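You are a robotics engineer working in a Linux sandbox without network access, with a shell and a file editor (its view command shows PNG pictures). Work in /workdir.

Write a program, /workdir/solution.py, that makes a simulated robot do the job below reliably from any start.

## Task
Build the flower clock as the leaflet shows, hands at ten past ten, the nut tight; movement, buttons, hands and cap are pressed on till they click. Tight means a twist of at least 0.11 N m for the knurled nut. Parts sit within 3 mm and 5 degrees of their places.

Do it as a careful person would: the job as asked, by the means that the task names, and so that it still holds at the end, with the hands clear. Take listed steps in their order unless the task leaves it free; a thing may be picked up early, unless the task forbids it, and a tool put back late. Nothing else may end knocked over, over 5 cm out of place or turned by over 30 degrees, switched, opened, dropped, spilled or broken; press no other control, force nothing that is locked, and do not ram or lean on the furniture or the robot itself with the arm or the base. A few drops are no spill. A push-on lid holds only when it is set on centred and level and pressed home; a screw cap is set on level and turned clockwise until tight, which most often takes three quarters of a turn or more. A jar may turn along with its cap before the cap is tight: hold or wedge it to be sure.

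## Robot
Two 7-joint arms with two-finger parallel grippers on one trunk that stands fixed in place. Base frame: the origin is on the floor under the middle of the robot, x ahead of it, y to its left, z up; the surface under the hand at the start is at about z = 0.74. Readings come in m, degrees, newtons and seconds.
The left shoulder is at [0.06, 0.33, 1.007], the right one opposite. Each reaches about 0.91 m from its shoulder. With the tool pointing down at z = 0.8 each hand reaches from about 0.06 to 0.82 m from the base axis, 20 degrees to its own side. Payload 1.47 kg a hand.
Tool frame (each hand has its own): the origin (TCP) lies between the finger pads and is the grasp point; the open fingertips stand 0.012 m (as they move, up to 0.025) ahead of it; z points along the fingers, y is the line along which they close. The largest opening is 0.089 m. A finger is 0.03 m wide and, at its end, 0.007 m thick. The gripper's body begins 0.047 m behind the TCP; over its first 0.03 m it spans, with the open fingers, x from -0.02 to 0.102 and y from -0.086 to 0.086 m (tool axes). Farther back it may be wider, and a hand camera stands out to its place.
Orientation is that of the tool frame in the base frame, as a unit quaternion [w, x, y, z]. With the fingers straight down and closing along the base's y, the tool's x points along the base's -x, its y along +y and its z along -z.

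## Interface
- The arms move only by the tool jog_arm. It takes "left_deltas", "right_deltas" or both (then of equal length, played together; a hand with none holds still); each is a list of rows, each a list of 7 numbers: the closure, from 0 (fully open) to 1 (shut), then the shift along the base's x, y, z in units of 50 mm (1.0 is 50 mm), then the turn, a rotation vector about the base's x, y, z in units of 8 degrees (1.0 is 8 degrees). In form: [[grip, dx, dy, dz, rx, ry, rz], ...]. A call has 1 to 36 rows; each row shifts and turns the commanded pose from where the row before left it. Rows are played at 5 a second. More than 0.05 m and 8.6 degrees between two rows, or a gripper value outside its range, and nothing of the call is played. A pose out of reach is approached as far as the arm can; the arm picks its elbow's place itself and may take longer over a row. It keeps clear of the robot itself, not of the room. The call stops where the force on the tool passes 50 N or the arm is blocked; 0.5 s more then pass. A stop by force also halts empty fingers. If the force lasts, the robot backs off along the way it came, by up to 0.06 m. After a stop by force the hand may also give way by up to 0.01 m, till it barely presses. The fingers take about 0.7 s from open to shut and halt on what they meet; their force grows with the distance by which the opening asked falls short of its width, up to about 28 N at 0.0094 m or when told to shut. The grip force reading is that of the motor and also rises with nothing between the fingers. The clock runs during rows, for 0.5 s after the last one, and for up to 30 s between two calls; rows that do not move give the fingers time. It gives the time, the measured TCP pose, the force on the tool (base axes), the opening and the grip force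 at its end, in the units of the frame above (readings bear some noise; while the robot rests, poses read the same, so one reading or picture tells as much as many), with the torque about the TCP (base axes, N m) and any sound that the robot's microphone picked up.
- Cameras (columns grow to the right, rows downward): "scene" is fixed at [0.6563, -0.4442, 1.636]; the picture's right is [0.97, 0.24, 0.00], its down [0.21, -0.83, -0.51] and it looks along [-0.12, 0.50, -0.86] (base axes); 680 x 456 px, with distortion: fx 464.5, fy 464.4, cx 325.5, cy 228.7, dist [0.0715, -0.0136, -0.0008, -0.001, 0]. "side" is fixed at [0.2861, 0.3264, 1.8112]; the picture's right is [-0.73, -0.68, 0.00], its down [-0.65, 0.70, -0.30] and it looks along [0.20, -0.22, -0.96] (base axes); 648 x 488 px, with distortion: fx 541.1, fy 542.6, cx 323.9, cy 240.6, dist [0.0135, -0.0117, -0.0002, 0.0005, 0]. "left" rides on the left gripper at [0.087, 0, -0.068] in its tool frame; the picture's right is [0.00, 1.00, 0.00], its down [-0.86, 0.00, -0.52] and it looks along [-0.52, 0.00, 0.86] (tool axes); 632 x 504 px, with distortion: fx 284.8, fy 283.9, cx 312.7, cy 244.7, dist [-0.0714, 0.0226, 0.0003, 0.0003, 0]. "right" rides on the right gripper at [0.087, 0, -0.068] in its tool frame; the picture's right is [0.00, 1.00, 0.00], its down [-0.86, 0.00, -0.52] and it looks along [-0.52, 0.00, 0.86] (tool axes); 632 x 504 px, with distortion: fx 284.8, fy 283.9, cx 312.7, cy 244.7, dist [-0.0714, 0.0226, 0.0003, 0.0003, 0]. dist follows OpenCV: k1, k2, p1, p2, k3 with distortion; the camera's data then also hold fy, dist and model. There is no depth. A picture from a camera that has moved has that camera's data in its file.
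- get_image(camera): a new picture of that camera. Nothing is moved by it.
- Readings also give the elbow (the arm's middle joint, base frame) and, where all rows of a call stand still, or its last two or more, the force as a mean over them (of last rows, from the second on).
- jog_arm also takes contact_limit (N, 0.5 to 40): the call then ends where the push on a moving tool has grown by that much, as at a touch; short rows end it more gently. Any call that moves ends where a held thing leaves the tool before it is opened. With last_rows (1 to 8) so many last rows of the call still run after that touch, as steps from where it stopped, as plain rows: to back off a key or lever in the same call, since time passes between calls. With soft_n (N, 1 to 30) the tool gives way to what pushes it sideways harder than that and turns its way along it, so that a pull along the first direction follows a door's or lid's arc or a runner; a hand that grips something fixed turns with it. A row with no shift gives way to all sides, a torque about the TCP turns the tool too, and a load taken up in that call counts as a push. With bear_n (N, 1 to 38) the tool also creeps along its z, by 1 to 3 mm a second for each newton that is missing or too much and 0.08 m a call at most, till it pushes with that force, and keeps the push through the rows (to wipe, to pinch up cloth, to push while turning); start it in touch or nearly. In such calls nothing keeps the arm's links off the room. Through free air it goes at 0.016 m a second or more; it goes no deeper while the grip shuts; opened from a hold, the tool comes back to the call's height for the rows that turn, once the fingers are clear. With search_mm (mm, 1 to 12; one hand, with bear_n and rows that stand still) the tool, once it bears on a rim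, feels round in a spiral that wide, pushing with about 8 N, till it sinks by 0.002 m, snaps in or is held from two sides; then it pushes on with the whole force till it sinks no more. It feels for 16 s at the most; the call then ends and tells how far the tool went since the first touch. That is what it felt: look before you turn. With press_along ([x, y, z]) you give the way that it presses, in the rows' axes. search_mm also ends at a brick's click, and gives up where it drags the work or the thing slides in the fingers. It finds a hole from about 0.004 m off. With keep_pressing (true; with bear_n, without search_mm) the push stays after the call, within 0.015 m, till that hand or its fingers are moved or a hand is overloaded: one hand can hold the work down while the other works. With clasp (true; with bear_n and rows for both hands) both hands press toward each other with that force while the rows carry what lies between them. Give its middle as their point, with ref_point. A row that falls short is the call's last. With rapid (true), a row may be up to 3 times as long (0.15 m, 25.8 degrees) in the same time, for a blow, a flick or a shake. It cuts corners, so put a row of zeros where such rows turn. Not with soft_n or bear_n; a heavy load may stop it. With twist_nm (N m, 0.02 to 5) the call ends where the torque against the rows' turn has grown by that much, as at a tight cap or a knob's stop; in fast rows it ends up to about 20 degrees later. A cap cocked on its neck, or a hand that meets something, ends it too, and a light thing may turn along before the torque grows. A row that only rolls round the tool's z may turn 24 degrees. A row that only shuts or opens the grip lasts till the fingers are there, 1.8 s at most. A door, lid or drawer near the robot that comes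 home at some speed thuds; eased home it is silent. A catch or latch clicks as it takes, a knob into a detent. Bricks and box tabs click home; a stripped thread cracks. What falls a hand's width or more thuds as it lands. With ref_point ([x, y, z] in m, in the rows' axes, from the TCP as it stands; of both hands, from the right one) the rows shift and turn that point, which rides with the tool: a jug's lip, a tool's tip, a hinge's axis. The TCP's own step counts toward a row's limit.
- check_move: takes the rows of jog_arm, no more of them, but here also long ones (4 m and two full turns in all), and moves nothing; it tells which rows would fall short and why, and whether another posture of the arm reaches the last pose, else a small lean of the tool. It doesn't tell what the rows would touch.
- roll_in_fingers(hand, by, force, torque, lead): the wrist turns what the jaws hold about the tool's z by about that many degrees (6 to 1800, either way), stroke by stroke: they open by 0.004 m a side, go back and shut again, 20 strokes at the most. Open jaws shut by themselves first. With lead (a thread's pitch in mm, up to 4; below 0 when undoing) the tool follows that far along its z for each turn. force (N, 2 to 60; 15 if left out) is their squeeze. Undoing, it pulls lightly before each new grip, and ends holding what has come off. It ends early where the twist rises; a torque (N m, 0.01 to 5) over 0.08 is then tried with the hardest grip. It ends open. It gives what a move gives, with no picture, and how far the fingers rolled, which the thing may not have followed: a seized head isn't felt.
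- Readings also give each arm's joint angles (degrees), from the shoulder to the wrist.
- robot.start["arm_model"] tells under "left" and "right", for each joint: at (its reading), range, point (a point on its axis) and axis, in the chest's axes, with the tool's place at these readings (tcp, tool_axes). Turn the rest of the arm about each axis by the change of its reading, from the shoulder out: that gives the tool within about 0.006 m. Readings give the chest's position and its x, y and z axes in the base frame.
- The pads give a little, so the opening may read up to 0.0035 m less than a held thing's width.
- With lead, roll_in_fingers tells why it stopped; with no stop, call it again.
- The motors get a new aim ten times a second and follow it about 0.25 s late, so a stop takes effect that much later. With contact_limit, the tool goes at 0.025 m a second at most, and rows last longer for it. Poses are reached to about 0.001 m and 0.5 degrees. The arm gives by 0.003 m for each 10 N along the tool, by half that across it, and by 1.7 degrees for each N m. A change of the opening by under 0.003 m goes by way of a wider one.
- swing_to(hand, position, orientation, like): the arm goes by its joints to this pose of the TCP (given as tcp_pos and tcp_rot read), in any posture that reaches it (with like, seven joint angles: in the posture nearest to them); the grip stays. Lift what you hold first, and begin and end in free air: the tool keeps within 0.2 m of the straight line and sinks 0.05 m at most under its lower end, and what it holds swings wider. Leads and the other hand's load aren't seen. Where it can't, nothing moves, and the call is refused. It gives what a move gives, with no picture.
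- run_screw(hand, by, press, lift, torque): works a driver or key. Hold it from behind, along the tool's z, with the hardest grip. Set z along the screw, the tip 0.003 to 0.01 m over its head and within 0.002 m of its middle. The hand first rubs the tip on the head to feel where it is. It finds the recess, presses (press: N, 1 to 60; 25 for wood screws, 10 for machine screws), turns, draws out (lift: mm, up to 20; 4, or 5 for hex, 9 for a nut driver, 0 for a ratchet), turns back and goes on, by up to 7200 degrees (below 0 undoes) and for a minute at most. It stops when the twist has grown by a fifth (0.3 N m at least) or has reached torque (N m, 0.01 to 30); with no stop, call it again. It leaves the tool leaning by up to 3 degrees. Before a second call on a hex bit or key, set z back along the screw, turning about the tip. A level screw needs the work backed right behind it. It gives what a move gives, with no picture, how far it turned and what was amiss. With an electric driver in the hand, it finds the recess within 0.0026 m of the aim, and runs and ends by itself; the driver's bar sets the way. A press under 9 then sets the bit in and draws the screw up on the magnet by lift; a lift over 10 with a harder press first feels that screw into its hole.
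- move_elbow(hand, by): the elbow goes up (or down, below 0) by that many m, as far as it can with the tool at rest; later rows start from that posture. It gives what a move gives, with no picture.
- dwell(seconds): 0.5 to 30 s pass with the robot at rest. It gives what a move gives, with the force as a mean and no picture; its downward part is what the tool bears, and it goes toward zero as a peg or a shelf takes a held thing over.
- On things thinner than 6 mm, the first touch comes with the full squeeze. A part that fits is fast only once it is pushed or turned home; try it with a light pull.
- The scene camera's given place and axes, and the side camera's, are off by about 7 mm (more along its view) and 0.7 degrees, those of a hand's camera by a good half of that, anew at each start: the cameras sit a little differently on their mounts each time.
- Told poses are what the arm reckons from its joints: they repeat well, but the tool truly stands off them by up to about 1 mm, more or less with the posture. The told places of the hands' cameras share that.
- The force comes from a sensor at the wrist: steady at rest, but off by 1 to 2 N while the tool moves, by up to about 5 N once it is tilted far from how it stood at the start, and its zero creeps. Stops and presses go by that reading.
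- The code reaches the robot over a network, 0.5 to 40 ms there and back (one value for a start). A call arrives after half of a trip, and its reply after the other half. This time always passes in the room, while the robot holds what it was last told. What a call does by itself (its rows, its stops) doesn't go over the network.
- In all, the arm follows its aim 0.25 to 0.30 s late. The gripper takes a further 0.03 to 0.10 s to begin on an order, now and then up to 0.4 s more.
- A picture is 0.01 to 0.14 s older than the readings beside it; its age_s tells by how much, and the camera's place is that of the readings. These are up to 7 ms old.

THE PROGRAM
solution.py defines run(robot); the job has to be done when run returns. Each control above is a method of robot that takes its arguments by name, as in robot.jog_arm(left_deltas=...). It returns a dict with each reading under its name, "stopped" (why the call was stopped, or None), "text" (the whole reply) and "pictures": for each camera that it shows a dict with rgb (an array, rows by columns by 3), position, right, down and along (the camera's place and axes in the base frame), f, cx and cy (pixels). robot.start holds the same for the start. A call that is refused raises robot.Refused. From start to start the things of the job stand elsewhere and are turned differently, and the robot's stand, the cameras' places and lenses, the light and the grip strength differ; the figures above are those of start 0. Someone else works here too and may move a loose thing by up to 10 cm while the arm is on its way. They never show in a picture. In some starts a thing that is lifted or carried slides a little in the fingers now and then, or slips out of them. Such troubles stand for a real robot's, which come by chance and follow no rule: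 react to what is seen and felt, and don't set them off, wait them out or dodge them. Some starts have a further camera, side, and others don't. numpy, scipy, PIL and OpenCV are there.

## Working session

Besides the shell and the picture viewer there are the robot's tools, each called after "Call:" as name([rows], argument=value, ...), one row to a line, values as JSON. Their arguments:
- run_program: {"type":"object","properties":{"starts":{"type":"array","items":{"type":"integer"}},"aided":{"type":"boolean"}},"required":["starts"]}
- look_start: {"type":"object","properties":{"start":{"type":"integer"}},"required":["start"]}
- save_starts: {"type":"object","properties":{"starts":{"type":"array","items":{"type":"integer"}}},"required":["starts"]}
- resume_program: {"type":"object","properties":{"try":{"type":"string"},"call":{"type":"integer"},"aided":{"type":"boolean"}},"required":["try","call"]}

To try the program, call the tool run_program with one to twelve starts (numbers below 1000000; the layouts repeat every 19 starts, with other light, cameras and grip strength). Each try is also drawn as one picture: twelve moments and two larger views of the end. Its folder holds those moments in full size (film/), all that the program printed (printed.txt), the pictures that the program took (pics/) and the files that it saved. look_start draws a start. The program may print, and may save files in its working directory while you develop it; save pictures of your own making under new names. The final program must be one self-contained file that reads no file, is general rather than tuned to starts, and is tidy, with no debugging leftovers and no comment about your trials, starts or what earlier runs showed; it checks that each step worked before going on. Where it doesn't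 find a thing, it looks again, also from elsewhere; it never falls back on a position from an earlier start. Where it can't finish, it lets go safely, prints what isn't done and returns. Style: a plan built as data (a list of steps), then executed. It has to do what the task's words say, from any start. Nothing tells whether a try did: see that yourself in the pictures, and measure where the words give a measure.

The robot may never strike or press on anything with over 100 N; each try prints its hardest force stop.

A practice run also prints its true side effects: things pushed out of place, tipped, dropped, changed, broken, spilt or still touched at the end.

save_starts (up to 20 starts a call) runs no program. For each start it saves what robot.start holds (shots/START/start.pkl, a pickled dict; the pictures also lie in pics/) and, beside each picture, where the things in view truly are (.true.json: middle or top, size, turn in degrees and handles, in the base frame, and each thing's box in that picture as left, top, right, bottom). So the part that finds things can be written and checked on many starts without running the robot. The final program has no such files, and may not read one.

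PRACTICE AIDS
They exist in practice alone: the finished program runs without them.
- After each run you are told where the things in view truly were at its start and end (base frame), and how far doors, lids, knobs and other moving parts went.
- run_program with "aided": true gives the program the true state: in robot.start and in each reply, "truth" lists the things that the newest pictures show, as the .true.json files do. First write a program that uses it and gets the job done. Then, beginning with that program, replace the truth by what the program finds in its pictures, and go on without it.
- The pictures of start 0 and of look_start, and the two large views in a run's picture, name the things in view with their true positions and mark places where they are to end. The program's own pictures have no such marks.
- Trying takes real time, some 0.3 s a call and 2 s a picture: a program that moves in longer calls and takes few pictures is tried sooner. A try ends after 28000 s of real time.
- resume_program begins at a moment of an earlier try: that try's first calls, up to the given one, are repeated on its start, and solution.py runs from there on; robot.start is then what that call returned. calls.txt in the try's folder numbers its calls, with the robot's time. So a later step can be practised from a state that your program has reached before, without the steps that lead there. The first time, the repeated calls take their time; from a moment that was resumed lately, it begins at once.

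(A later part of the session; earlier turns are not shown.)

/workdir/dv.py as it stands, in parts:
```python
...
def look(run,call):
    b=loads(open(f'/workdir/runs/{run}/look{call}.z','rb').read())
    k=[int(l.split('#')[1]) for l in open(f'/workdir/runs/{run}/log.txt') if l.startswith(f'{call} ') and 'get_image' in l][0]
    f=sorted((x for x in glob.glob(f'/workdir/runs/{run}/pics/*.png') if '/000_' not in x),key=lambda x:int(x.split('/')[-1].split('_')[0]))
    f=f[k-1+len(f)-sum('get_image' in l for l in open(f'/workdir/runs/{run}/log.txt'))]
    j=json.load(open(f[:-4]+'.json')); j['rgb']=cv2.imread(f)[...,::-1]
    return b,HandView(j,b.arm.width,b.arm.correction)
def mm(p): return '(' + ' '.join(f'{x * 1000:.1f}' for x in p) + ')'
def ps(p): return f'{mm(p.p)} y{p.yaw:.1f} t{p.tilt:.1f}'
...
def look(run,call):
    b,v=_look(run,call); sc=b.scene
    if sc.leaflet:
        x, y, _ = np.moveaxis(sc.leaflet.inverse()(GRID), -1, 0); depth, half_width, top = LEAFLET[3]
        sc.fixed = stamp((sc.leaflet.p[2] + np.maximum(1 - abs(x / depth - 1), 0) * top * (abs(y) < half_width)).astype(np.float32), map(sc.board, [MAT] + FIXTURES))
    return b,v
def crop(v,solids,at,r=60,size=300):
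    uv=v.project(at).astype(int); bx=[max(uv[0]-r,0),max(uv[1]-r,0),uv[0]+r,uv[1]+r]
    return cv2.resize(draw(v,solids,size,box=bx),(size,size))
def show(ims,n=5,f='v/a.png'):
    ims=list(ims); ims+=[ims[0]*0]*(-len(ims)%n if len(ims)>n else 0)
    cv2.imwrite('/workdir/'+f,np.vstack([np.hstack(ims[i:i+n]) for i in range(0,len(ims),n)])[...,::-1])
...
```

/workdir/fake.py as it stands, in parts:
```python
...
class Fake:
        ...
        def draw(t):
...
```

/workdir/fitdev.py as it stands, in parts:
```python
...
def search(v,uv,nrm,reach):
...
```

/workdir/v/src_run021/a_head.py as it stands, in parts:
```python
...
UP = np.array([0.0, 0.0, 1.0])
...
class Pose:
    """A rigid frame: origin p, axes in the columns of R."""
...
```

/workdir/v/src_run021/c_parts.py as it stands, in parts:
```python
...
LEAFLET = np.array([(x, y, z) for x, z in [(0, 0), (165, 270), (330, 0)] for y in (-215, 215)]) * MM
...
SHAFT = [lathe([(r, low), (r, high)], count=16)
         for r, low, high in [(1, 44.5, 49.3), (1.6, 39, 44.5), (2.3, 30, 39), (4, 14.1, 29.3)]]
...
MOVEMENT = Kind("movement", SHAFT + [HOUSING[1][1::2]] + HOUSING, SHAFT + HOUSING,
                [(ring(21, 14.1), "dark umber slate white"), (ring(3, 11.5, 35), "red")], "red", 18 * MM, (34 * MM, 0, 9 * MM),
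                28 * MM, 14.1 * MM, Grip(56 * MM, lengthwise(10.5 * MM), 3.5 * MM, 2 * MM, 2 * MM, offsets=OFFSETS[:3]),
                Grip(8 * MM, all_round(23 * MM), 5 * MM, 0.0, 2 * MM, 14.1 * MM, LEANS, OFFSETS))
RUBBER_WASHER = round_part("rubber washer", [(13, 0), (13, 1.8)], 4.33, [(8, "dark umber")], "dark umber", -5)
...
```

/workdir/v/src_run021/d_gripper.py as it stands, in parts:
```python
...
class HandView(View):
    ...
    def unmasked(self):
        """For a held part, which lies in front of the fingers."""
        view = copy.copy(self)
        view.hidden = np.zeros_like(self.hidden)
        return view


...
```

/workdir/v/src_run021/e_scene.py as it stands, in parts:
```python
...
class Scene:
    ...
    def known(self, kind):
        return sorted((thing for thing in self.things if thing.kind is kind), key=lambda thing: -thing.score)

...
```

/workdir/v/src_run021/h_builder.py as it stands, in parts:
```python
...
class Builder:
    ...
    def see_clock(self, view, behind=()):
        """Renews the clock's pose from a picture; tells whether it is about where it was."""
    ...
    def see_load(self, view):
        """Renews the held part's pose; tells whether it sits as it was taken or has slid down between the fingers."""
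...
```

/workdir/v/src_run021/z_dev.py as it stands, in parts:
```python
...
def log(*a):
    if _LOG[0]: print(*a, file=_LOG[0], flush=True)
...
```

View /workdir/v/a.png

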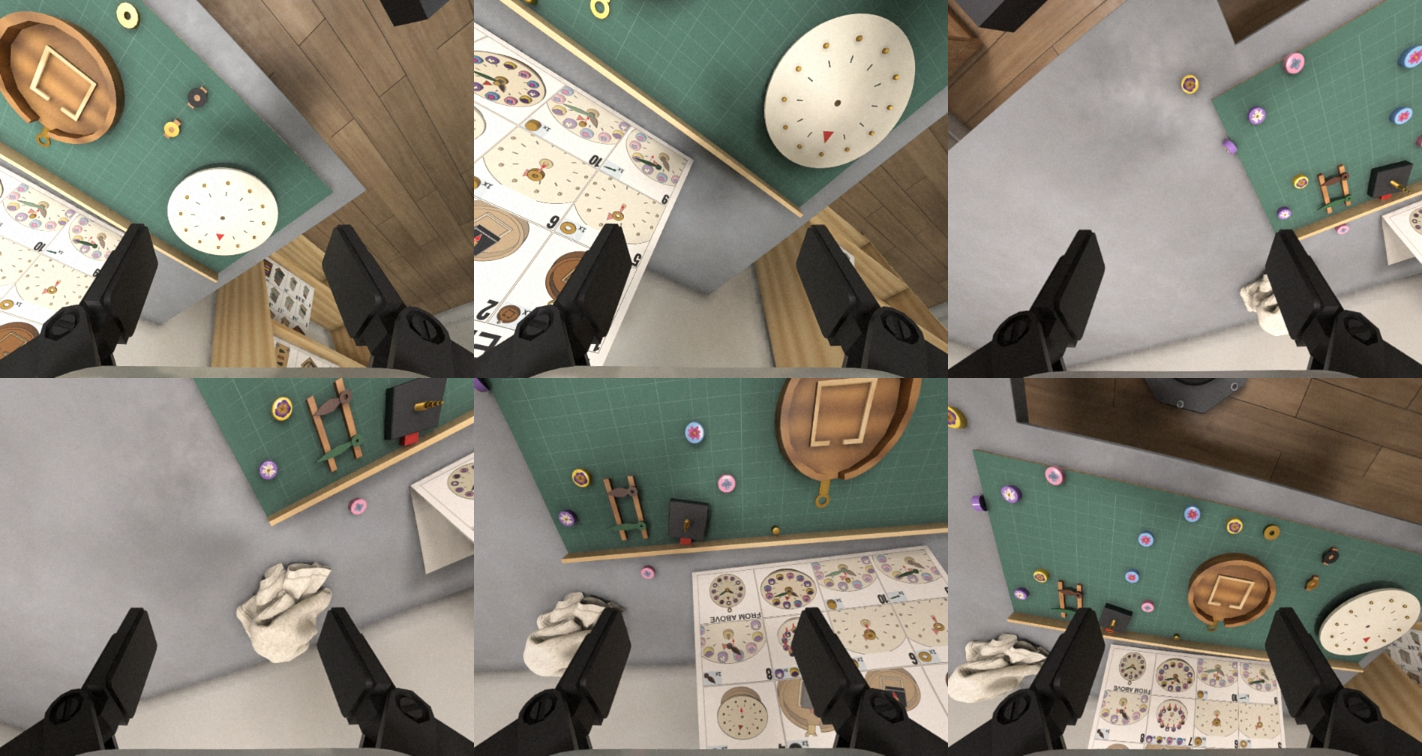

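```bash
cd /workdir; X="see_clock|open_to|find_clock|travel 1r" W=190 ./L 021_start6 "=== step 0" 0 62
```

```text
=== step 0 movement after call 21
 plan_grasp: movement (824.0 -206.0 740.1) y168.8 t0.0 s0.88: right CARRY (820.6 -205.3 783.6) yaw 169 lean 24 in(-14.6 0.0 41.2) ground True play 0.006
22 44s l use.park.swing.travel 2r d(0.0 0.0 33.9) -> (596.2 367.8 909.8) F[0.1,0.0,0.1] w88.8 g0.0 q4,-134 
23 48s l use.park.swing.swing swing_to #8 -> (339.6 470.3 1000.5) F[0.3,0.0,0.3] w88.8 g0.1 q0,-0 
24 52s r travel 17r d(480.1 264.9 -156.2) a29 -> (820.3 -205.3 843.8) F[0.4,-0.5,-0.1] Tz0.03 w19.6 g0.0 q16,38 
 inspect: movement (824.0 -206.0 740.1) y168.8 t0.0 s0.88 -> movement (823.5 -204.6 740.1) y168.7 t0.0 s0.79
 plan_grasp: movement (823.5 -204.6 740.1) y168.7 t0.0 s0.79: right CARRY (820.2 -203.9 783.7) yaw 169 lean 24 in(-14.6 0.0 41.2) ground True play 0.006
26 54s r grasp.travel 2r d(-1.1 2.2 -0.2) a1 -> (819.9 -203.4 843.7) F[0.1,-0.2,0.0] Tz0.02 w19.6 g0.1 q15,40 
27 55s r grasp.move 4r d(-0.4 0.2 -46.5) -> (819.4 -203.6 797.5) F[-0.2,-0.4,0.0] Tz0.03 w19.6 g0.0 q14,41 
28 57s r grasp.feel 9r d(0.1 0.4 -14.3) cl2.0 -> (819.6 -203.2 785.0) F[-0.1,-0.3,1.0] Tz0.03 w19.6 g0.1 q13,41 STOP9 
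30 60s r travel 5r d(0.0 0.0 59.2) -> (819.9 -203.2 843.8) F[-0.2,0.0,0.1] w27.6 g0.1 q15,39 
 plan_grasp: movement (823.5 -204.6 740.1) y168.7 t0.0 s0.79: right CARRY (820.3 -205.7 783.7) yaw -161 lean 24 in(-14.6 -0.0 41.2) ground True play 0.006
33 72s r swing.swing swing_to #10 -> (683.1 -206.8 909.9) F[0.1,-0.5,0.1] Tz0.02 w88.4 g0.0 q-32,-29 
34 75s r travel 8r d(136.6 1.8 -65.9) -> (820.1 -203.9 844.4) F[-0.2,-0.3,0.5] w20.0 g0.1 q-23,-27 
 inspect: movement (823.5 -204.6 740.1) y168.7 t0.0 s0.79 -> movement (823.8 -204.2 740.0) y169.1 t0.0 s0.81
 plan_grasp: movement (823.8 -204.2 740.0) y169.1 t0.0 s0.81: right CARRY (820.6 -205.3 783.6) yaw -161 lean 24 in(-14.6 -0.0 41.2) ground True play 0.006
36 77s r grasp.travel 2r d(-0.4 -0.7 -0.6) -> (818.7 -205.1 843.5) F[0.1,-0.3,0.4] Tz0.03 w20.0 g0.0 q-23,-27 
37 78s r grasp.move 4r d(1.2 0.5 -46.4) -> (821.0 -204.4 796.9) F[0.1,-0.2,0.1] Tz0.03 w20.0 g0.0 q-23,-30 
38 80s r grasp.feel 8r d(-1.1 -0.2 -13.8) cl2.0 -> (819.5 -203.8 785.3) F[0.5,-0.2,0.7] Tz0.02 w20.0 g0.1 q-22,-30 STOP8 
40 83s r travel 5r d(0.0 0.0 58.8) -> (819.2 -204.0 844.2) F[0.1,-0.5,0.1] Tz0.03 w28.0 g0.0 q-24,-28 
 plan_grasp: movement (823.8 -204.2 740.0) y169.1 t0.0 s0.81: right CARRY (821.6 -206.8 783.6) yaw -131 lean 24 in(-14.6 -0.0 41.2) ground True play 0.006
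43 96s r travel 21r d(379.8 -277.4 -104.2) a119 -> (821.4 -206.8 844.0) F[0.2,0.5,0.4] w19.6 g0.1 q-17,-61 
 inspect: movement (823.8 -204.2 740.0) y169.1 t0.0 s0.81 -> None
45 99s r find.look_from.travel 13r d(-89.0 -22.6 104.5) a49 -> (732.0 -229.5 948.2) F[0.0,-0.3,0.0] Tz0.02 w88.4 g0.0 q-42,-7 
 plan_grasp: movement (824.7 -203.4 740.1) y168.5 t0.0 s0.84: right CARRY (816.1 -203.9 783.0) yaw -176 lean 48 in(-26.1 -0.0 35.1) ground False play 0.006
47 101s r swing.travel 3r d(-49.7 -0.1 0.0) -> (682.4 -229.6 948.8) F[0.4,-0.3,-0.3] Tz0.02 w20.4 g0.0 q-46,-3 
48 103s r swing.swing swing_to #14 -> (682.7 -204.0 909.7) F[0.1,-0.8,-0.1] Tz0.11 w20.4 g0.1 q-27,11 
49 105s r travel 8r d(132.6 0.7 -66.7) -> (815.9 -203.6 843.1) F[0.6,-0.8,0.4] Tz0.09 w20.4 g0.0 q-12,15 
 inspect: movement (824.7 -203.4 740.1) y168.5 t0.0 s0.84 -> None
51 108s r find.look_from.travel 10r d(-83.9 -25.2 105.0) a24 -> (731.7 -228.5 948.0) F[0.1,-0.4,-0.1] Tz0.02 w88.8 g0.0 q-13,8 
 plan_grasp: movement (824.8 -203.1 740.1) y168.5 t0.0 s0.82: right CARRY (821.5 -204.2 783.7) yaw -161 lean 24 in(-14.6 0.0 41.2) ground True play 0.006
53 111s r travel 10r d(88.9 24.7 -104.2) a18 -> (820.8 -204.0 843.8) F[0.0,-0.2,0.0] Tz0.02 w19.6 g0.1 q-1,-15 
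 inspect: movement (824.8 -203.1 740.1) y168.5 t0.0 s0.82 -> None
55 114s r find.look_from.travel 10r d(-88.5 -25.1 104.4) a19 -> (732.1 -229.2 949.0) F[0.3,-0.1,-0.2] Tz0.02 w88.4 g0.1 q-12,9 
 plan_grasp: movement (824.8 -203.3 740.1) y168.4 t0.0 s0.85: right CARRY (821.4 -202.6 783.7) yaw 168 lean 24 in(-14.6 0.0 41.2) ground True play 0.006
57 117s r travel 10r d(88.4 27.3 -104.7) a12 -> (821.4 -201.9 843.5) F[0.1,-0.3,0.0] w20.0 g0.2 q-13,24 
 inspect: movement (824.8 -203.3 740.1) y168.4 t0.0 s0.85 -> movement (823.7 -203.4 740.0) y168.3 t0.0 s0.77
 plan_grasp: movement (823.7 -203.4 740.0) y168.3 t0.0 s0.77: right CARRY (820.3 -202.7 783.6) yaw 168 lean 24 in(-14.6 -0.0 41.2) ground True play 0.006
59 119s r grasp.travel 4r d(-1.7 -0.1 0.8) -> (819.0 -202.2 845.2) F[0.1,-0.3,0.0] Tz0.03 w20.0 g0.0 q-14,25 
60 120s r grasp.move 4r d(0.5 0.2 -48.0) -> (819.5 -201.8 796.2) F[-0.1,-0.4,0.0] Tz0.04 w20.0 g0.1 q-13,25 
61 122s r grasp.feel 8r d(0.0 -0.2 -13.0) cl2.0 -> (819.8 -201.8 785.0) F[0.4,-0.3,0.8] Tz0.03 w20.0 g0.1 q-13,25 STOP8 
63 125s r travel 5r d(0.0 0.0 59.2) -> (819.6 -201.9 844.2) F[0.2,-0.1,0.2] Tz0.02 w28.0 g0.1 q-13,25 
 plan_grasp: movement (823.7 -203.4 740.0) y168.3 t0.0 s0.77: right CARRY (819.8 -211.1 782.9) yaw -117 lean 48 in(-26.1 -0.0 35.1) ground False play 0.006
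66 138s r travel 19r d(376.6 -281.5 -106.3) a111 -> (819.0 -210.2 843.5) F[0.5,0.1,0.1] Tz0.06 w19.6 g0.0 q17,-92 
 inspect: movement (823.7 -203.4 740.0) y168.3 t0.0 s0.77 -> None
68 142s r find.look_from.travel 15r d(-86.6 -19.1 104.8) a67 -> (732.0 -229.4 948.2) F[0.2,-0.6,0.1] Tz0.05 w88.8 g0.1 q-18,6 
 plan_grasp: movement (824.6 -203.5 740.1) y168.5 t0.0 s0.84: right CARRY (816.8 -199.7 783.0) yaw 153 lean 48 in(-26.1 0.0 35.1) ground False play 0.006
70 145s r travel 12r d(83.9 30.4 -105.2) a35 -> (816.1 -200.1 843.4) F[0.4,-0.5,-0.5] Tz0.04 w20.4 g0.1 q-41,65 
 inspect: movement (824.6 -203.5 740.1) y168.5 t0.0 s0.84 -> None
 plan_grasp: movement (794.7 -162.0 740.1) y-90.1 t0.0 s0.50: right CARRY (790.6 -162.0 782.9) yaw 180 lean 12 in(-4.9 -0.0 42.7) ground True play 0.006
72 147s r swing.travel 5r d(-133.8 -0.3 66.1) -> (682.6 -199.9 909.4) F[0.2,-0.5,-0.1] Tz0.04 w20.4 g0.1 q-62,71 
73 150s r swing.swing swing_to #23 -> (683.2 -162.7 910.2) F[0.3,-0.1,-0.2] w20.4 g0.1 q22,36 
74 152s r travel 7r d(106.6 1.3 -66.3) -> (789.9 -160.6 843.8) F[0.1,0.3,-0.2] Tz-0.02 w20.4 g0.1 q18,32 
 inspect: movement (794.7 -162.0 740.1) y-90.1 t0.0 s0.50 -> None
 plan_grasp: movement (824.3 -204.7 739.8) y168.9 t0.0 s0.73: right CARRY (821.7 -202.4 783.4) yaw 139 lean 24 in(-14.6 0.0 41.2) ground True play 0.006
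76 156s r travel 13r d(30.7 -41.1 -1.0) a38 -> (819.9 -202.3 842.4) F[0.2,-0.6,-0.3] Tz0.05 w20.4 g0.1 q-9,92 
 inspect: movement (824.3 -204.7 739.8) y168.9 t0.0 s0.73 -> None
78 160s r find.look_from.travel 14r d(-87.6 -26.8 106.1) a38 -> (732.6 -228.1 948.5) F[0.1,-0.4,-0.1] Tz0.03 w88.8 g0.1 q13,20 
 plan_grasp: movement (824.6 -203.6 740.1) y168.4 t0.0 s0.92: right CARRY (817.4 -208.3 783.0) yaw -147 lean 48 in(-26.1 0.0 35.1) ground False play 0.006
80 163s r travel 12r d(83.8 20.4 -105.6) a40 -> (816.4 -208.3 842.6) F[0.6,-0.2,0.0] Tz0.06 w20.0 g0.0 q40,-28 
 inspect: movement (824.6 -203.6 740.1) y168.4 t0.0 s0.92 -> None
82 166s r look_from.swing.travel 7r d(-134.1 -0.3 67.0) -> (682.1 -208.2 910.0) F[0.6,-0.4,-0.2] Tz0.08 w88.8 g0.0 q54,-22 
83 168s r look_from.swing.swing swing_to #27 -> (682.9 -230.3 949.2) F[0.3,-0.2,0.1] Tz0.02 w88.8 g0.1 q36,29 
```

```bash
cd /workdir; grep -E "survey [0-9]" runs/021_start11/log.txt | cut -c1-160;  X="see_clock|open_to|find_clock|travel 1r" W=190 ./L 021_start11 "=== step 0" 0 16
```

```text
   survey 9.9s: board (652.1 71.8 748.7) y0.1 t0.0 leaflet (855.2 48.1 739.7) y0.1 t0.0 clock (642.3 70.8 748.9) y0.2 t0.0
=== step 0 movement after call 21
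 plan_grasp: movement (885.2 -272.7 739.7) y128.0 t0.0 s0.82: right CARRY (877.7 -271.8 782.9) yaw 173 lean 36 in(-19.3 -0.0 39.4) ground True play 0.006
22 48s l use.park.swing.travel 2r d(0.0 0.0 36.1) -> (649.8 362.2 910.7) F[0.2,0.1,-0.1] w88.8 g0.0 q9,-132 
23 52s l use.park.swing.swing swing_to #8 -> (339.9 469.9 1000.0) F[0.0,-0.1,0.0] w88.8 g0.0 q0,0 
24 56s r travel 17r d(537.7 198.1 -156.8) a41 -> (877.1 -271.5 842.8) F[0.3,0.5,-0.2] Tz-0.04 w19.7 g0.1 q10,31 
 inspect: movement (885.2 -272.7 739.7) y128.0 t0.0 s0.82 -> None
26 59s r find.look_from.travel 12r d(-95.5 43.2 105.8) a13 -> (782.0 -228.6 948.9) F[0.5,0.7,0.3] Tz-0.04 w88.3 g0.1 q21,22 
28 62s r find.look_from.travel 9r d(-0.2 -149.7 -0.2) -> (782.4 -377.5 948.1) F[0.3,0.4,0.0] Tz-0.02 w88.3 g0.0 q23,5 
30 66s r find.look_from.travel 19r d(-100.6 149.0 0.4) a131 -> (682.1 -228.9 948.3) F[0.3,0.2,0.0] w88.3 g0.0 q48,-104 
 plan_grasp: movement (886.0 -273.1 739.7) y127.7 t0.0 s0.91: right CARRY (879.0 -276.0 782.9) yaw -157 lean 36 in(-19.3 0.0 39.4) ground True play 0.006
32 69s r swing.swing swing_to #12 -> (732.4 -276.5 909.7) F[0.2,0.3,0.1] Tz-0.02 w88.3 g0.1 q-10,-57 
33 72s r travel 8r d(145.8 0.1 -66.2) -> (878.4 -276.4 843.0) F[0.3,0.5,-0.2] Tz-0.03 w20.5 g0.0 q-12,-44 
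 inspect: movement (886.0 -273.1 739.7) y127.7 t0.0 s0.91 -> None
35 75s r find.look_from.travel 12r d(-97.0 47.3 105.4) a25 -> (781.6 -228.6 948.9) F[0.3,0.3,-0.1] Tz-0.02 w88.8 g0.1 q-33,-4 
37 77s r look_from.swing.travel 3r d(-50.1 -0.1 -0.0) -> (731.5 -228.6 949.5) F[0.2,0.3,0.0] Tz-0.02 w88.8 g0.0 q-38,-4 
38 78s r look_from.swing.swing swing_to #14 -> (733.3 -377.5 948.7) F[0.3,0.4,-0.1] Tz-0.03 w88.8 g0.1 q-34,-22 
39 79s r find.look_from.travel 5r d(48.5 -1.1 -0.3) -> (781.5 -379.2 947.9) F[0.3,0.2,-0.5] Tz-0.02 w88.8 g0.2 q-31,-21 
```

```bash
cd /workdir; cat > t41.py <<'EOF'
import re,glob,sys
for f in sorted(glob.glob(f'runs/{sys.argv[1]}_*/log.txt')):
    plan=None
    for l in open(f):
        if 'plan_grasp' in l and 'TROUBLE' not in l: plan=l
        if 'grasp.feel' in l and plan:
            m=re.search(r's: (.*?) \((.*?)\) y.*? t(\S+) s(\S+): (\w+) (\w+) \((.*?)\) yaw (\S+) lean (\S+) in\((.*?)\) ground (\w+)',plan)
            z=float(re.search(r'-> \((.*?)\)',l).group(1).split()[2]); pz=float(m.group(7).split()[2])
            if ('stopped' in l and m.group(1)[:4] not in ('dial','hour','minu')) or int(m.group(9))!=0:
                print(f[5:16],l.split()[0],m.group(1)[:6],m.group(2),'t',m.group(3),m.group(6),'yaw',m.group(8),'lean',m.group(9),'in',m.group(10),m.group(11),'STOP' if 'stopped' in l else '',round(z-pz,1))
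EOF
python t41.py 021
```

```text
021_start10 445 cap 728.5 114.2 740.3 t 0.0 grip yaw -180 lean 12 in -10.0 -0.0 27.9 True  -0.1
021_start14 384 yellow 337.3 49.8 746.1 t 33.8 CARRY yaw -178 lean 12 in 1.9 -0.0 27.6 True STOP -1.1
021_start14 439 pink b 335.4 -279.8 746.7 t 29.3 CARRY yaw -175 lean 12 in 12.6 -0.0 27.7 True STOP -2.9
021_start16 213 purple 519.1 -101.9 749.7 t 0.0 grip yaw 150 lean 12 in -6.2 -0.0 28.7 True  -0.4
021_start16 408 pink b 827.0 -360.3 741.2 t 0.0 grip yaw -180 lean 24 in -11.3 0.0 27.9 True STOP 4.3
021_start16 419 pink b 828.2 -360.7 742.1 t 0.0 grip yaw -178 lean 24 in -11.3 0.0 27.9 True STOP 1.4
021_start16 428 pink b 829.1 -359.2 745.8 t 0.0 grip yaw 176 lean 24 in -11.3 -0.0 27.9 True  -0.4
021_start16 442 blue b 516.3 -433.7 749.7 t 0.0 grip yaw -180 lean 24 in -11.3 -0.0 27.9 True  0.1
021_start6/ 28 moveme 823.5 -204.6 740.1 t 0.0 CARRY yaw 169 lean 24 in -14.6 0.0 41.2 True STOP 1.3
021_start6/ 38 moveme 823.8 -204.2 740.0 t 0.0 CARRY yaw -161 lean 24 in -14.6 -0.0 41.2 True STOP 1.7
021_start6/ 61 moveme 823.7 -203.4 740.0 t 0.0 CARRY yaw 168 lean 24 in -14.6 -0.0 41.2 True STOP 1.4
021_start6/ 116 moveme 823.9 -203.9 740.1 t 0.0 CARRY yaw 169 lean 24 in -14.6 0.0 41.2 True STOP 1.4
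021_start6/ 130 moveme 824.2 -204.2 740.2 t 0.0 CARRY yaw 154 lean 48 in -26.1 0.0 35.1 False STOP 1.0
021_start6/ 316 purple 690.7 -71.4 749.2 t 0.0 grip yaw 150 lean 12 in -6.2 0.0 28.7 True  -0.2
021_start6/ 397 purple 443.9 -26.6 750.7 t 88.7 CARRY yaw -176 lean 36 in 3.5 0.0 26.6 True STOP -1.0
021_start6/ 526 pink b 707.9 -154.0 749.2 t 0.0 grip yaw 150 lean 12 in -6.2 0.0 28.7 True  0.0
021_start8/ 336 purple 420.8 -363.0 752.8 t 176.6 CARRY yaw -180 lean 48 in -1.1 0.1 19.6 True STOP 2.5
021_start8/ 347 purple 419.6 -363.9 752.6 t 178.3 CARRY yaw -180 lean 12 in -1.2 -0.1 17.8 False  -0.4
021_start8/ 360 purple 518.6 -121.2 760.9 t 177.3 CARRY yaw -180 lean 22 in -1.7 0.2 18.0 False  -0.1
021_start8/ 387 yellow 438.6 -296.4 746.9 t 36.7 CARRY yaw 180 lean 12 in 2.1 0.0 27.4 False  -0.3
021_start9/ 227 purple 642.4 -218.9 749.0 t 0.0 grip yaw 150 lean 12 in -1.5 -0.0 29.7 True  0.4
021_start9/ 355 purple 469.5 -252.0 744.9 t 18.3 CARRY yaw -116 lean 0 in 1.6 0.0 29.6 True STOP -1.2
021_start9/ 383 yellow 587.1 -175.0 748.9 t 0.0 grip yaw 150 lean 12 in -6.2 0.0 28.7 True  -0.7
021_start9/ 399 pink b 758.4 -120.3 739.8 t 0.0 grip yaw 150 lean 24 in -11.3 0.0 27.9 True  -0.3
```

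```bash
cd /workdir; grep -E "survey [0-9]" runs/021_start6/log.txt runs/021_start16/log.txt | cut -c1-190; cat > t42.py <<'EOF'
from dv import *
ims=[]
for run,c in [('021_start6',25),('021_start6',44),('021_start6',50),('021_start11',25),('021_start11',34),('021_start16',405)]:
    try: b,v=look(run,c)
    except Exception as e: print(run,c,e); continue
    ims.append(cv2.resize(draw(v,[b.scene.leaflet(LEAFLET)]+[s for t in b.scene.known(MOVEMENT)[:1] for s in t.body],504),(474,378)))
show(ims,3)
EOF
python t42.py; X="see_clock|open_to|find_clock|travel 1r" W=190 ./L 021_start16 "=== step 15" 0 30
```

```text
runs/021_start6/log.txt:   survey 10.6s: board (602.5 70.1 749.1) y0.1 t0.0 leaflet (825.4 118.6 740.1) y-8.9 t0.0 clock (592.6 69.5 749.0) y-0.0 t0.0
runs/021_start16/log.txt:   survey 10.2s: board (652.1 -31.5 749.5) y-0.1 t0.0 leaflet (887.1 -36.1 740.5) y-0.1 t0.0 clock (641.9 -30.7 750.3) y-0.2 t0.0
=== step 15 pink button at 10 after call 401
 plan_grasp: pink button (828.3 -361.6 740.5) y0.0 t0.0 s0.62: right grip (827.2 -361.6 770.6) yaw -180 lean 24 in(-11.3 0.0 27.9) ground True play 0.003
402 597s r travel 15r d(178.4 -410.8 2.3) a28 -> (827.9 -360.5 843.7) F[-0.5,-0.1,0.1] w30.1 g0.0 q6,0 
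404 599s r inspect.travel 5r d(-30.0 -50.0 10.0) -> (797.9 -410.3 854.4) F[-0.4,0.0,0.4] w30.1 g0.0 q8,-5 
 inspect: pink button (828.3 -361.6 740.5) y0.0 t0.0 s0.62 -> pink button (827.0 -360.3 741.2) y0.4 t0.0 s0.59
 plan_grasp: pink button (827.0 -360.3 741.2) y0.4 t0.0 s0.59: right grip (825.9 -360.3 771.3) yaw -180 lean 24 in(-11.3 0.0 27.9) ground True play 0.003
406 600s r grasp.travel 3r d(28.4 50.9 -9.9) -> (826.8 -359.4 844.3) F[-0.5,0.1,0.3] Tz-0.02 w30.1 g0.0 q6,-0 
407 602s r grasp.move 4r d(-0.2 -0.2 -59.4) -> (825.8 -359.7 784.5) F[-0.4,-0.2,0.3] w30.1 g0.1 q5,-0 
408 604s r grasp.feel 8r d(0.8 0.1 -13.6) cl2.0 -> (827.8 -359.7 775.6) F[0.2,-0.1,0.8] w29.4 g0.1 q5,0 STOP7 
410 607s r travel 6r d(0.0 0.0 67.6) -> (826.5 -360.2 843.7) F[-0.5,-0.1,0.2] w37.8 g0.0 q6,-0 
 plan_grasp: pink button (827.0 -360.3 741.2) y0.4 t0.0 s0.59: right grip (825.9 -360.3 771.3) yaw -180 lean 24 in(-11.3 0.0 27.9) ground True play 0.003
413 618s r travel 22r d(144.2 -329.4 -104.4) a146 -> (828.3 -359.5 844.2) F[-0.5,-0.1,0.1] w29.1 g0.3 q6,-1 
415 620s r inspect.travel 5r d(-30.0 -50.0 10.0) -> (799.1 -410.2 855.0) F[-0.6,0.0,0.2] w29.1 g0.1 q8,-6 
 inspect: pink button (827.0 -360.3 741.2) y0.4 t0.0 s0.59 -> pink button (828.2 -360.7 742.1) y-42.5 t0.0 s0.57
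 plan_grasp: pink button (828.2 -360.7 742.1) y-42.5 t0.0 s0.57: right grip (827.1 -360.8 772.2) yaw -178 lean 24 in(-11.3 0.0 27.9) ground True play 0.003
417 621s r grasp.travel 3r d(28.6 50.1 -10.5) a2 -> (827.6 -359.9 844.2) F[-0.5,-0.1,0.2] w29.1 g0.0 q7,-3 
418 623s r grasp.move 4r d(0.2 -0.2 -58.3) -> (827.3 -360.1 785.8) F[-0.6,-0.2,0.4] Tz0.02 w29.1 g0.1 q7,-3 
419 625s r grasp.feel 8r d(0.5 0.0 -13.9) cl2.0 -> (828.8 -360.2 773.6) F[0.2,-0.2,0.8] w29.1 g0.1 q7,-3 STOP8 
421 628s r travel 6r d(0.0 0.0 71.0) -> (828.6 -360.5 845.1) F[-0.6,-0.1,0.3] w37.1 g0.2 q7,-3 
 plan_grasp: pink button (828.2 -360.7 742.1) y-42.5 t0.0 s0.57: right grip (827.1 -360.8 772.2) yaw -178 lean 24 in(-11.3 0.0 27.9) ground True play 0.003
424 638s r travel 22r d(145.3 -329.6 -104.6) a144 -> (828.3 -360.6 845.3) F[-0.2,-0.1,0.2] w29.4 g0.0 q8,-4 
 inspect: pink button (828.2 -360.7 742.1) y-42.5 t0.0 s0.57 -> pink button (829.1 -359.2 745.8) y-48.6 t0.0 s0.53
 plan_grasp: pink button (829.1 -359.2 745.8) y-48.6 t0.0 s0.53: right grip (828.1 -359.1 775.9) yaw 176 lean 24 in(-11.3 -0.0 27.9) ground True play 0.003
426 640s r grasp.travel 2r d(0.4 2.2 -0.8) a7 -> (828.3 -358.3 845.0) F[-0.5,0.0,0.3] w29.4 g0.0 q4,5 
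427 641s r grasp.move 4r d(0.5 -0.1 -55.4) -> (829.0 -357.5 788.6) F[-0.5,0.1,0.3] w29.4 g0.2 q3,6 
428 643s r grasp.feel 8r d(-0.2 -0.9 -13.0) cl2.0 -> (828.9 -358.5 775.5) F[-0.4,0.1,0.1] w29.4 g0.1 q3,6 
429 644s r grasp.close_on 1r d(0.0 0.0 0.0) -> (828.9 -358.5 775.5) F[-0.4,0.1,0.4] w22.7 g19.8 q3,6 
430 649s r bring.travel 20r d(-145.6 398.2 71.7) a3 -> (683.0 40.2 846.8) F[-0.4,-0.1,0.2] w22.7 g19.7 q-5,46 
 see_load: True d(0.5 0.0 0.6) t0.2 y-0.0 world (684.4 39.5 816.7) y-46.1 t0.4 [1.8,0.76,0.53,0.0]
 gap: 33.6 off (0.2 0.1 33.6)
432 651s r bring.feel 8r d(-0.2 -0.1 -27.4) cl2.0 -> (683.6 39.7 820.1) F[-0.3,-0.2,0.2] w22.7 g19.4 q-6,47 
```

View /workdir/v/a.png

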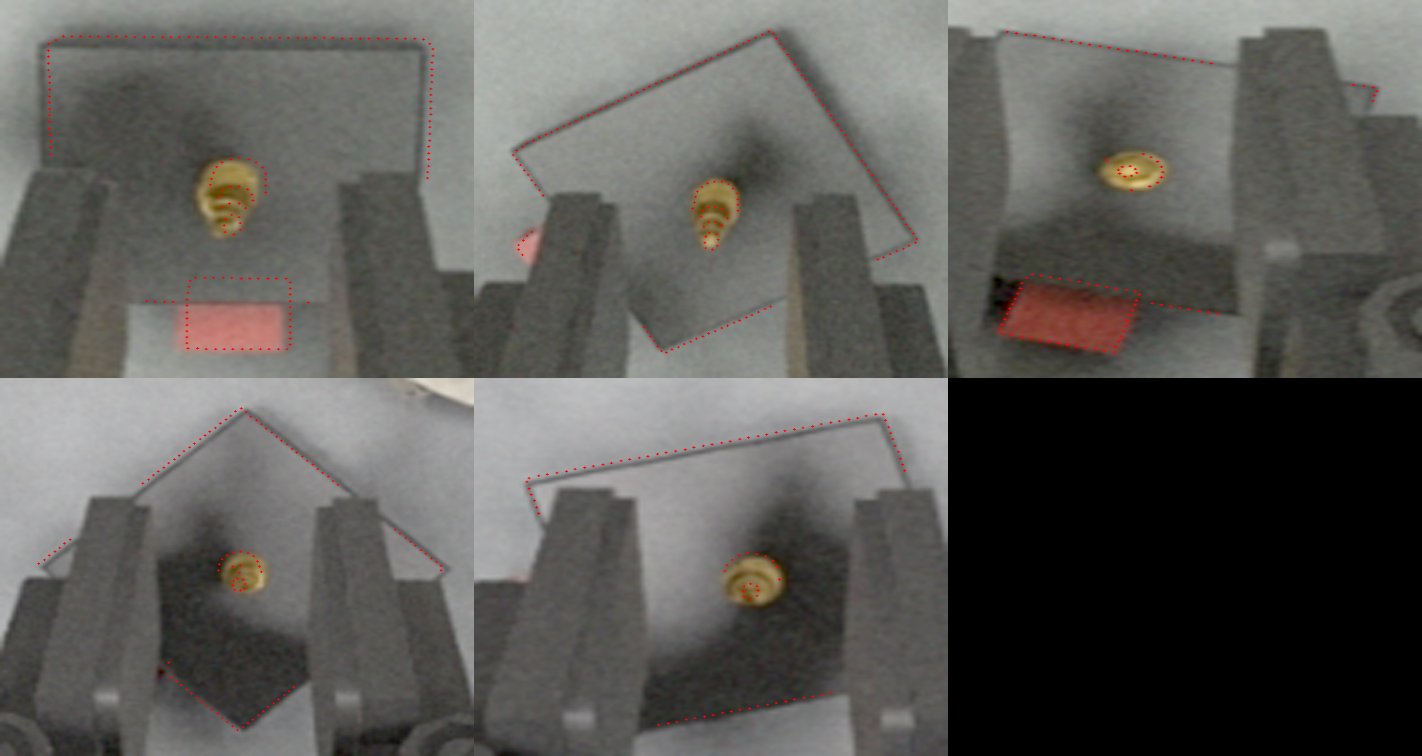

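```bash
cd /workdir; cat > t42.py <<'EOF'
from dv import *
ims=[]
for run,c in [('021_start16',403),('021_start16',425)]:
    b,v=look(run,c); ims.append(cv2.resize(v.rgb,(474,378)))
    print([(t.kind.name,mm(t.pose.p),round(t.score,2)) for t in b.scene.things])
show(ims,3)
EOF
python t42.py; X="see_clock|open_to|find_clock|travel 1r|seen_at" W=170 ./L 021_start12 "=== step 1 " 0 50
```

```text
[('cap', '(789.6 182.9 749.6)', np.float64(0.9)), ('rubber washer', '(913.8 -522.3 740.5)', np.float64(0.5)), ('pink button', '(828.3 -361.6 740.5)', np.float64(0.62)), ('nut', '(817.8 449.5 740.5)', np.float64(0.56)), ('rubber washer', '(990.6 -536.4 740.5)', np.float64(0.52)), ('minute hand', '(764.3 -306.7 757.7)', np.float64(0.97)), ('cap', '(820.0 -232.5 740.5)', np.float64(0.58)), ('hour hand', '(712.5 -306.1 757.7)', np.float64(0.94)), ('blue button', '(517.1 -434.4 749.8)', np.float64(0.93))]
[('cap', '(789.6 182.9 749.6)', np.float64(0.9)), ('rubber washer', '(913.8 -522.3 740.5)', np.float64(0.5)), ('nut', '(817.8 449.5 740.5)', np.float64(0.56)), ('rubber washer', '(990.6 -536.4 740.5)', np.float64(0.52)), ('minute hand', '(764.3 -306.7 757.7)', np.float64(0.97)), ('cap', '(820.0 -232.5 740.5)', np.float64(0.58)), ('hour hand', '(712.5 -306.1 757.7)', np.float64(0.94)), ('blue button', '(517.1 -434.4 749.8)', np.float64(0.93)), ('pink button', '(828.2 -360.7 742.1)', np.float64(0.57)), ('cap', '(696.3 -305.2 760.6)', np.float64(0.48))]
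=== step 1 rubber washer after call 51
 plan_grasp: rubber washer (432.3 165.3 756.8) y-0.0 t0.0 s1.00: right grip (432.3 165.3 776.9) yaw 180 lean 0 in(0.0 0.0 20.2) ground True play 0.006
52 98s r travel 6r d(-109.3 144.9 0.9) a1 -> (430.7 165.0 841.5) F[-0.1,0.1,-0.3] w38.1 g0.1 q29,65 
 inspect: rubber washer (432.3 165.3 756.8) y-0.0 t0.0 s1.00 -> rubber washer (432.4 165.7 756.7) y-0.0 t0.0 s0.84
 plan_grasp: rubber washer (432.4 165.7 756.7) y-0.0 t0.0 s0.84: right grip (432.4 165.7 776.5) yaw 180 lean 0 in(0.0 0.0 19.8) ground False play 0.006
54 100s r grasp.travel 2r d(0.6 0.1 -1.2) -> (432.3 164.6 840.9) F[0.0,0.2,0.0] w38.1 g0.1 q29,66 
55 101s r grasp.move 4r d(-1.0 0.4 -51.2) -> (431.1 165.7 789.7) F[0.3,0.0,-0.4] w38.1 g0.1 q28,67 
56 104s r grasp.feel 9r d(0.2 -0.7 -14.0) cl2.0 -> (430.7 164.4 774.6) F[0.2,0.7,0.1] w38.1 g0.0 q28,68 
57 105s r grasp.close_on 1r d(0.0 0.0 0.0) -> (430.7 164.4 774.7) F[0.0,0.5,0.1] w25.9 g4.3 q28,68 
58 107s r bring.travel 11r d(110.7 -144.3 65.8) -> (541.6 19.6 841.0) F[0.3,0.1,-0.1] w25.9 g4.2 q29,48 
 see_load: True d(-0.7 -0.1 -0.3) t0.3 y-0.0 world (542.1 20.4 822.1) y-0.0 t0.5 [1.8,0.84,0.84,0.0]
 gap: 49.5 off (-0.4 -0.5 49.5)
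60 110s r bring.feel 9r d(0.4 0.5 -31.8) cl2.0 -> (542.2 20.6 811.4) F[-0.3,0.2,-0.3] w25.9 g4.1 q28,49 STOP9 
61 111s r bring.shift 2r d(0.0 0.0 3.0) -> (542.3 20.5 814.4) F[0.3,0.4,-0.6] w25.9 g4.2 q28,49 
 see_load: True d(-0.7 -0.1 -0.3) t0.2 y-0.0 world (542.7 21.4 795.6) y-0.0 t0.5 [1.7,0.77,0.72,0.0]
 gap: 23.1 off (-0.0 0.6 23.1)
63 113s r settles.feel 14r d(0.0 -0.6 -22.6) cl2.0 -> (541.9 20.6 812.6) F[-0.3,0.3,-0.4] w25.9 g3.6 q28,49 STOP5 
 gap: 21.3 off (-0.3 0.6 21.3)
64 114s r wiggle.shift 2r d(-0.2 -0.1 -1.1) -> (541.9 20.5 811.5) F[0.1,0.3,0.1] w25.9 g4.2 q28,49 
65 121s r wiggle 32r d(-0.0 0.0 0.0) cl4.0 -> (542.0 20.0 811.3) F[0.0,0.6,-0.2] w25.9 g3.9 q28,49 
 gap: 20.0 off (-0.2 -0.0 20.0)
66 122s r settles.feel 11r d(0.0 0.0 -19.5) cl2.0 -> (542.1 20.3 805.1) F[0.3,0.1,-0.1] w25.6 g4.2 q27,49 STOP6 
 gap: 13.8 off (-0.2 0.3 13.8)
67 124s r caught 4r d(0.0 0.0 3.0) -> (542.2 20.3 808.4) F[0.2,0.4,-0.2] w25.6 g3.7 q27,49 
 see_load: False d(0.1 -0.0 -2.8) t23.9 y-0.0 world (543.4 21.0 791.8) y-0.1 t23.8 [5.6,0.86,0.86,1.0]
69 126s r line_up.move 4r d(-6.8 -0.1 -1.5) a24 -> (534.8 20.2 807.2) F[0.5,0.4,-0.2] Tz-0.02 w25.9 g3.9 q13,78 
 see_load: False d(1.1 0.0 -3.3) t22.0 y-0.0 world (543.7 20.9 793.3) y-0.2 t1.6 [5.3,0.81,0.81,1.0]
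 gap: 20.6 off (0.0 0.1 20.6)
71 128s r settles.feel 13r d(-0.0 -0.1 -20.2) cl2.0 -> (535.2 20.3 801.7) F[-0.1,0.6,-0.4] Tz-0.04 w25.9 g3.7 q12,78 STOP6 
 gap: 15.0 off (0.3 0.3 15.0)
72 128s r wiggle.shift 2r d(-0.2 -0.1 -1.1) -> (535.2 20.2 801.6) F[0.0,0.2,2.0] Tz-0.05 w25.9 g4.0 q12,78 
73 135s r wiggle 32r d(-0.0 -0.0 0.0) cl4.0 -> (534.1 18.9 801.8) F[0.8,1.1,0.7] Tz-0.02 w25.6 g3.9 q12,78 STOP30 the force on the tool change 
 gap: 15.1 off (-0.8 -1.1 15.1)
74 136s r settles.feel 9r d(0.0 0.0 -14.7) cl2.0 -> (534.1 18.9 801.9) F[1.0,1.1,0.1] Tz-0.04 w25.6 g3.4 q12,78 STOP2 
 gap: 15.2 off (-0.8 -1.1 15.2)
75 137s r caught 4r d(0.0 0.0 3.0) -> (534.0 18.9 804.8) F[-0.2,0.6,-0.4] Tz-0.03 w25.6 g4.2 q12,78 
 see_load: False d(1.3 0.0 -3.7) t20.2 y-0.0 world (542.9 19.8 791.4) y-0.2 t3.3 [5.2,0.77,0.77,1.0]
77 139s r line_up.move 2r d(0.7 0.3 0.4) a3 -> (534.5 19.6 805.5) F[0.1,0.2,-0.2] w25.6 g3.7 q15,72 
 see_load: False d(0.7 0.0 -3.0) t21.8 y-0.0 world (542.2 20.4 790.7) y0.3 t1.4 [5.2,0.88,0.88,1.0]
 gap: 18.1 off (-0.5 0.4 18.1)
79 140s r settles.feel 11r d(0.5 -0.4 -17.6) cl2.0 -> (535.9 19.2 801.7) F[-0.1,0.5,0.3] w25.9 g4.0 q15,72 STOP5 
 gap: 14.3 off (0.9 -0.1 14.3)
80 142s r wiggle.shift 2r d(-0.2 -0.1 -1.1) -> (535.5 19.0 801.7) F[1.2,1.0,2.3] w25.9 g3.7 q15,72 
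81 143s r wiggle 32r d(-0.0 0.0 0.0) cl4.0 -> (535.5 19.1 801.7) F[-0.4,-0.5,3.0] w25.9 g3.7 q15,72 STOP5 
 gap: 14.3 off (0.5 -0.2 14.3)
82 144s r settles.feel 8r d(0.0 0.0 -13.8) cl2.0 -> (535.5 19.1 801.7) F[-1.3,-0.8,1.9] w25.9 g3.9 q15,72 STOP2 
 gap: 14.3 off (0.5 -0.2 14.3)
83 145s r caught.ease.shift 2r d(0.2 0.1 1.0) -> (536.3 20.5 802.3) F[-0.5,0.2,-0.8] Tz-0.02 w25.9 g4.0 q15,72 
84 146s r caught 4r d(0.0 0.0 3.0) -> (536.2 20.7 805.5) F[0.1,0.2,-0.7] Tz-0.02 w25.9 g3.9 q15,72 
 see_load: False d(0.8 0.0 -3.8) t26.2 y-0.0 world (543.8 21.0 791.6) y0.3 t5.8 [6.2,0.85,0.85,1.0]
86 148s r line_up.move 2r d(-2.2 -0.7 -0.7) a6 -> (533.7 20.1 805.1) F[0.4,0.4,-0.5] Tz-0.02 w25.9 g4.2 q10,82 
```

View /workdir/v/a.png

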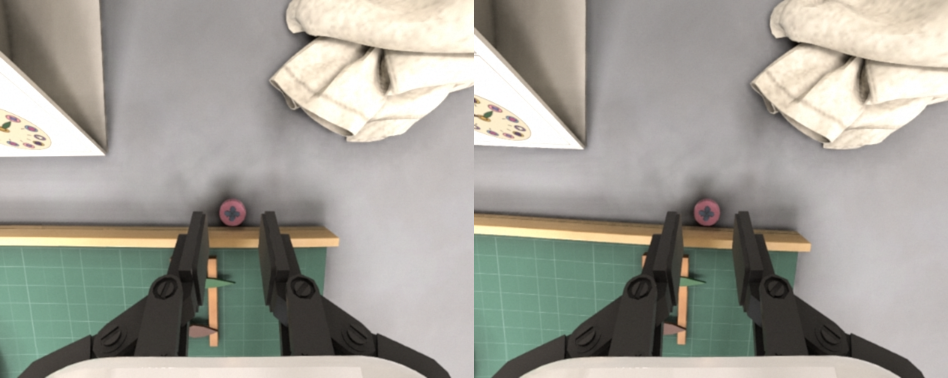

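```bash
cd /workdir; cat > t42.py <<'EOF'
from dv import *
import pickle
ims=[]
for run,c in [('021_start12',59),('021_start12',62),('021_start12',68),('021_start12',70)]:
    b,v=look(run,c); b.see_load(v); b.see_clock(v); L=v.tool*b.arm.load.pose
    ims.append(crop(v.unmasked(),[L(s) for s in RUBBER_WASHER.shape]+[b.scene.clock.pose(Pose(UP*.009)(s)) for s in SHAFT],L.p,50,360))
    print(ps(b.scene.clock.pose),[(t['name'][:9],t['centre'],t['yaw'],t['tilt']) for t in pickle.load(open(f'runs/{run}/truth{c}.pk','rb')) if 'move' in t['name'] or 'rubber' in t['name']])
show(ims,4)
EOF
python t42.py; X="open_to|find_clock|travel 1r" W=170 ./L 021_start12 "=== step 0 " 0 52 | tail -36
```

```text
(542.4 20.8 749.5) y0.0 t0.1 [('rubber wa', [0.543, 0.02, 0.824], -90.0, 2), ('clock mov', [0.548, 0.02, 0.782], -90.0, 0)]
(542.7 20.8 749.4) y0.0 t0.1 [('rubber wa', [0.544, 0.021, 0.798], -90.0, 2), ('clock mov', [0.548, 0.02, 0.782], -90.0, 0)]
(543.3 21.1 749.2) y0.0 t0.1 [('rubber wa', [0.543, 0.02, 0.793], -88.0, 23), ('clock mov', [0.548, 0.021, 0.782], -90.0, 0)]
(543.7 20.8 749.6) y0.0 t0.1 [('rubber wa', [0.542, 0.02, 0.793], -89.0, 2), ('clock mov', [0.549, 0.02, 0.782], -90.0, 0)]
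 plan_grasp: movement (489.2 -119.9 749.3) y-79.5 t0.0 s0.88: right grip (489.2 -119.9 777.9) yaw 100 lean 0 in(0.0 0.0 28.5) ground False play 0.006
37 75s r grasp.travel 2r d(0.9 -0.3 -2.0) -> (487.7 -121.2 841.0) F[0.1,0.2,-0.5] w68.5 g0.1 q18,109 
38 77s r grasp.move 4r d(0.4 0.5 -49.6) -> (488.0 -120.4 791.0) F[-0.1,0.4,0.0] w68.5 g0.0 q16,112 
39 79s r grasp.feel 8r d(0.1 -0.3 -13.6) cl2.0 -> (488.0 -120.2 777.5) F[-0.1,-0.1,0.3] w68.5 g0.1 q15,113 
40 81s r grasp.close_on 1r d(0.0 0.0 0.0) -> (487.9 -120.2 777.6) F[0.0,-0.2,0.5] w56.0 g28.1 q15,113 
41 85s r bring.travel 16r d(54.2 140.2 67.2) a79 -> (542.6 20.1 845.0) F[-0.5,0.0,-0.6] w56.0 g27.5 q30,49 
 see_load: True d(-0.8 -0.1 0.3) t1.3 y-0.1 world (542.9 20.5 816.9) y-0.5 t1.5 [0.9,0.79,0.8,0.0]
 see_clock: True (542.8 20.4 749.4) y-0.0 t0.2 [sup 0.80 n866 b0.26]
43 86s r bring.line_up.move 2r d(-0.7 -0.2 0.0) a1 -> (541.5 19.4 845.6) F[0.0,-0.2,-0.5] w56.0 g27.8 q30,49 
 see_load: True d(-0.7 -0.1 0.1) t1.2 y-0.2 world (542.6 20.4 817.4) y0.1 t0.1 [0.7,0.79,0.78,0.0]
 see_clock: True (543.0 20.8 749.3) y-0.0 t0.2 [sup 0.81 n866 b0.26]
 gap: 59.0 off (-0.4 -0.4 59.0)
45 89s r bring.feel 13r d(0.4 0.4 -52.1) cl2.0 -> (541.9 19.8 793.1) F[-0.3,0.3,-0.6] w56.0 g27.8 q27,50 
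 see_load: True d(0.4 -0.0 -1.0) t0.8 y-0.2 world (544.1 20.5 766.3) y0.1 t0.4 [1.2,0.75,0.75,0.0]
 see_clock: True (543.0 20.7 749.5) y-0.0 t0.1 [sup 0.78 n879 b0.27]
 gap: 7.8 off (1.1 -0.2 7.8)
47 92s r settles.feel 9r d(-1.1 0.2 -12.8) cl3 -> (541.2 20.3 786.7) F[0.2,0.0,1.0] w56.0 g28.1 q27,51 STOP7 
 gap: 1.3 off (0.3 0.4 1.3)
48 93s r press.feel 8r d(-2.3 -1.7 -13.0) cl10.0 -> (540.9 20.0 785.5) F[0.0,-0.1,0.3] w56.0 g28.3 q27,50 STOP6 ap
50 96s r on_seat.travel 5r d(0.0 0.0 55.5) -> (540.5 19.5 840.9) F[-0.5,0.0,-0.6] w63.2 g0.1 q28,49 
 see_clock: True (542.5 20.8 749.5) y0.0 t0.1 [sup 0.87 n900 b0.24]
 seen_at: movement (541.4 20.7 758.4) y0.2 t0.1 s0.67 miss (-1.0 -0.1 -0.1) y0.2 t0.0 [sup 0.77 n317 b-0.34]
=== step 1 rubber washer after call 51
 plan_grasp: rubber washer (432.3 165.3 756.8) y-0.0 t0.0 s1.00: right grip (432.3 165.3 776.9) yaw 180 lean 0 in(0.0 0.0 20.2) ground True play 0.006
52 98s r travel 6r d(-109.3 144.9 0.9) a1 -> (430.7 165.0 841.5) F[-0.1,0.1,-0.3] w38.1 g0.1 q29,65 
 inspect: rubber washer (432.3 165.3 756.8) y-0.0 t0.0 s1.00 -> rubber washer (432.4 165.7 756.7) y-0.0 t0.0 s0.84
 plan_grasp: rubber washer (432.4 165.7 756.7) y-0.0 t0.0 s0.84: right grip (432.4 165.7 776.5) yaw 180 lean 0 in(0.0 0.0 19.8) ground False play 0.006
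54 100s r grasp.travel 2r d(0.6 0.1 -1.2) -> (432.3 164.6 840.9) F[0.0,0.2,0.0] w38.1 g0.1 q29,66 
55 101s r grasp.move 4r d(-1.0 0.4 -51.2) -> (431.1 165.7 789.7) F[0.3,0.0,-0.4] w38.1 g0.1 q28,67 
56 104s r grasp.feel 9r d(0.2 -0.7 -14.0) cl2.0 -> (430.7 164.4 774.6) F[0.2,0.7,0.1] w38.1 g0.0 q28,68 
57 105s r grasp.close_on 1r d(0.0 0.0 0.0) -> (430.7 164.4 774.7) F[0.0,0.5,0.1] w25.9 g4.3 q28,68 
58 107s r bring.travel 11r d(110.7 -144.3 65.8) -> (541.6 19.6 841.0) F[0.3,0.1,-0.1] w25.9 g4.2 q29,48 
 see_load: True d(-0.7 -0.1 -0.3) t0.3 y-0.0 world (542.1 20.4 822.1) y-0.0 t0.5 [1.8,0.84,0.84,0.0]
 see_clock: True (542.4 20.8 749.5) y0.0 t0.1 [sup 0.80 n1144 b0.21]
 gap: 49.5 off (-0.4 -0.5 49.5)
60 110s r bring.feel 9r d(0.4 0.5 -31.8) cl2.0 -> (542.2 20.6 811.4) F[-0.3,0.2,-0.3] w25.9 g4.1 q28,49 STOP9 
```

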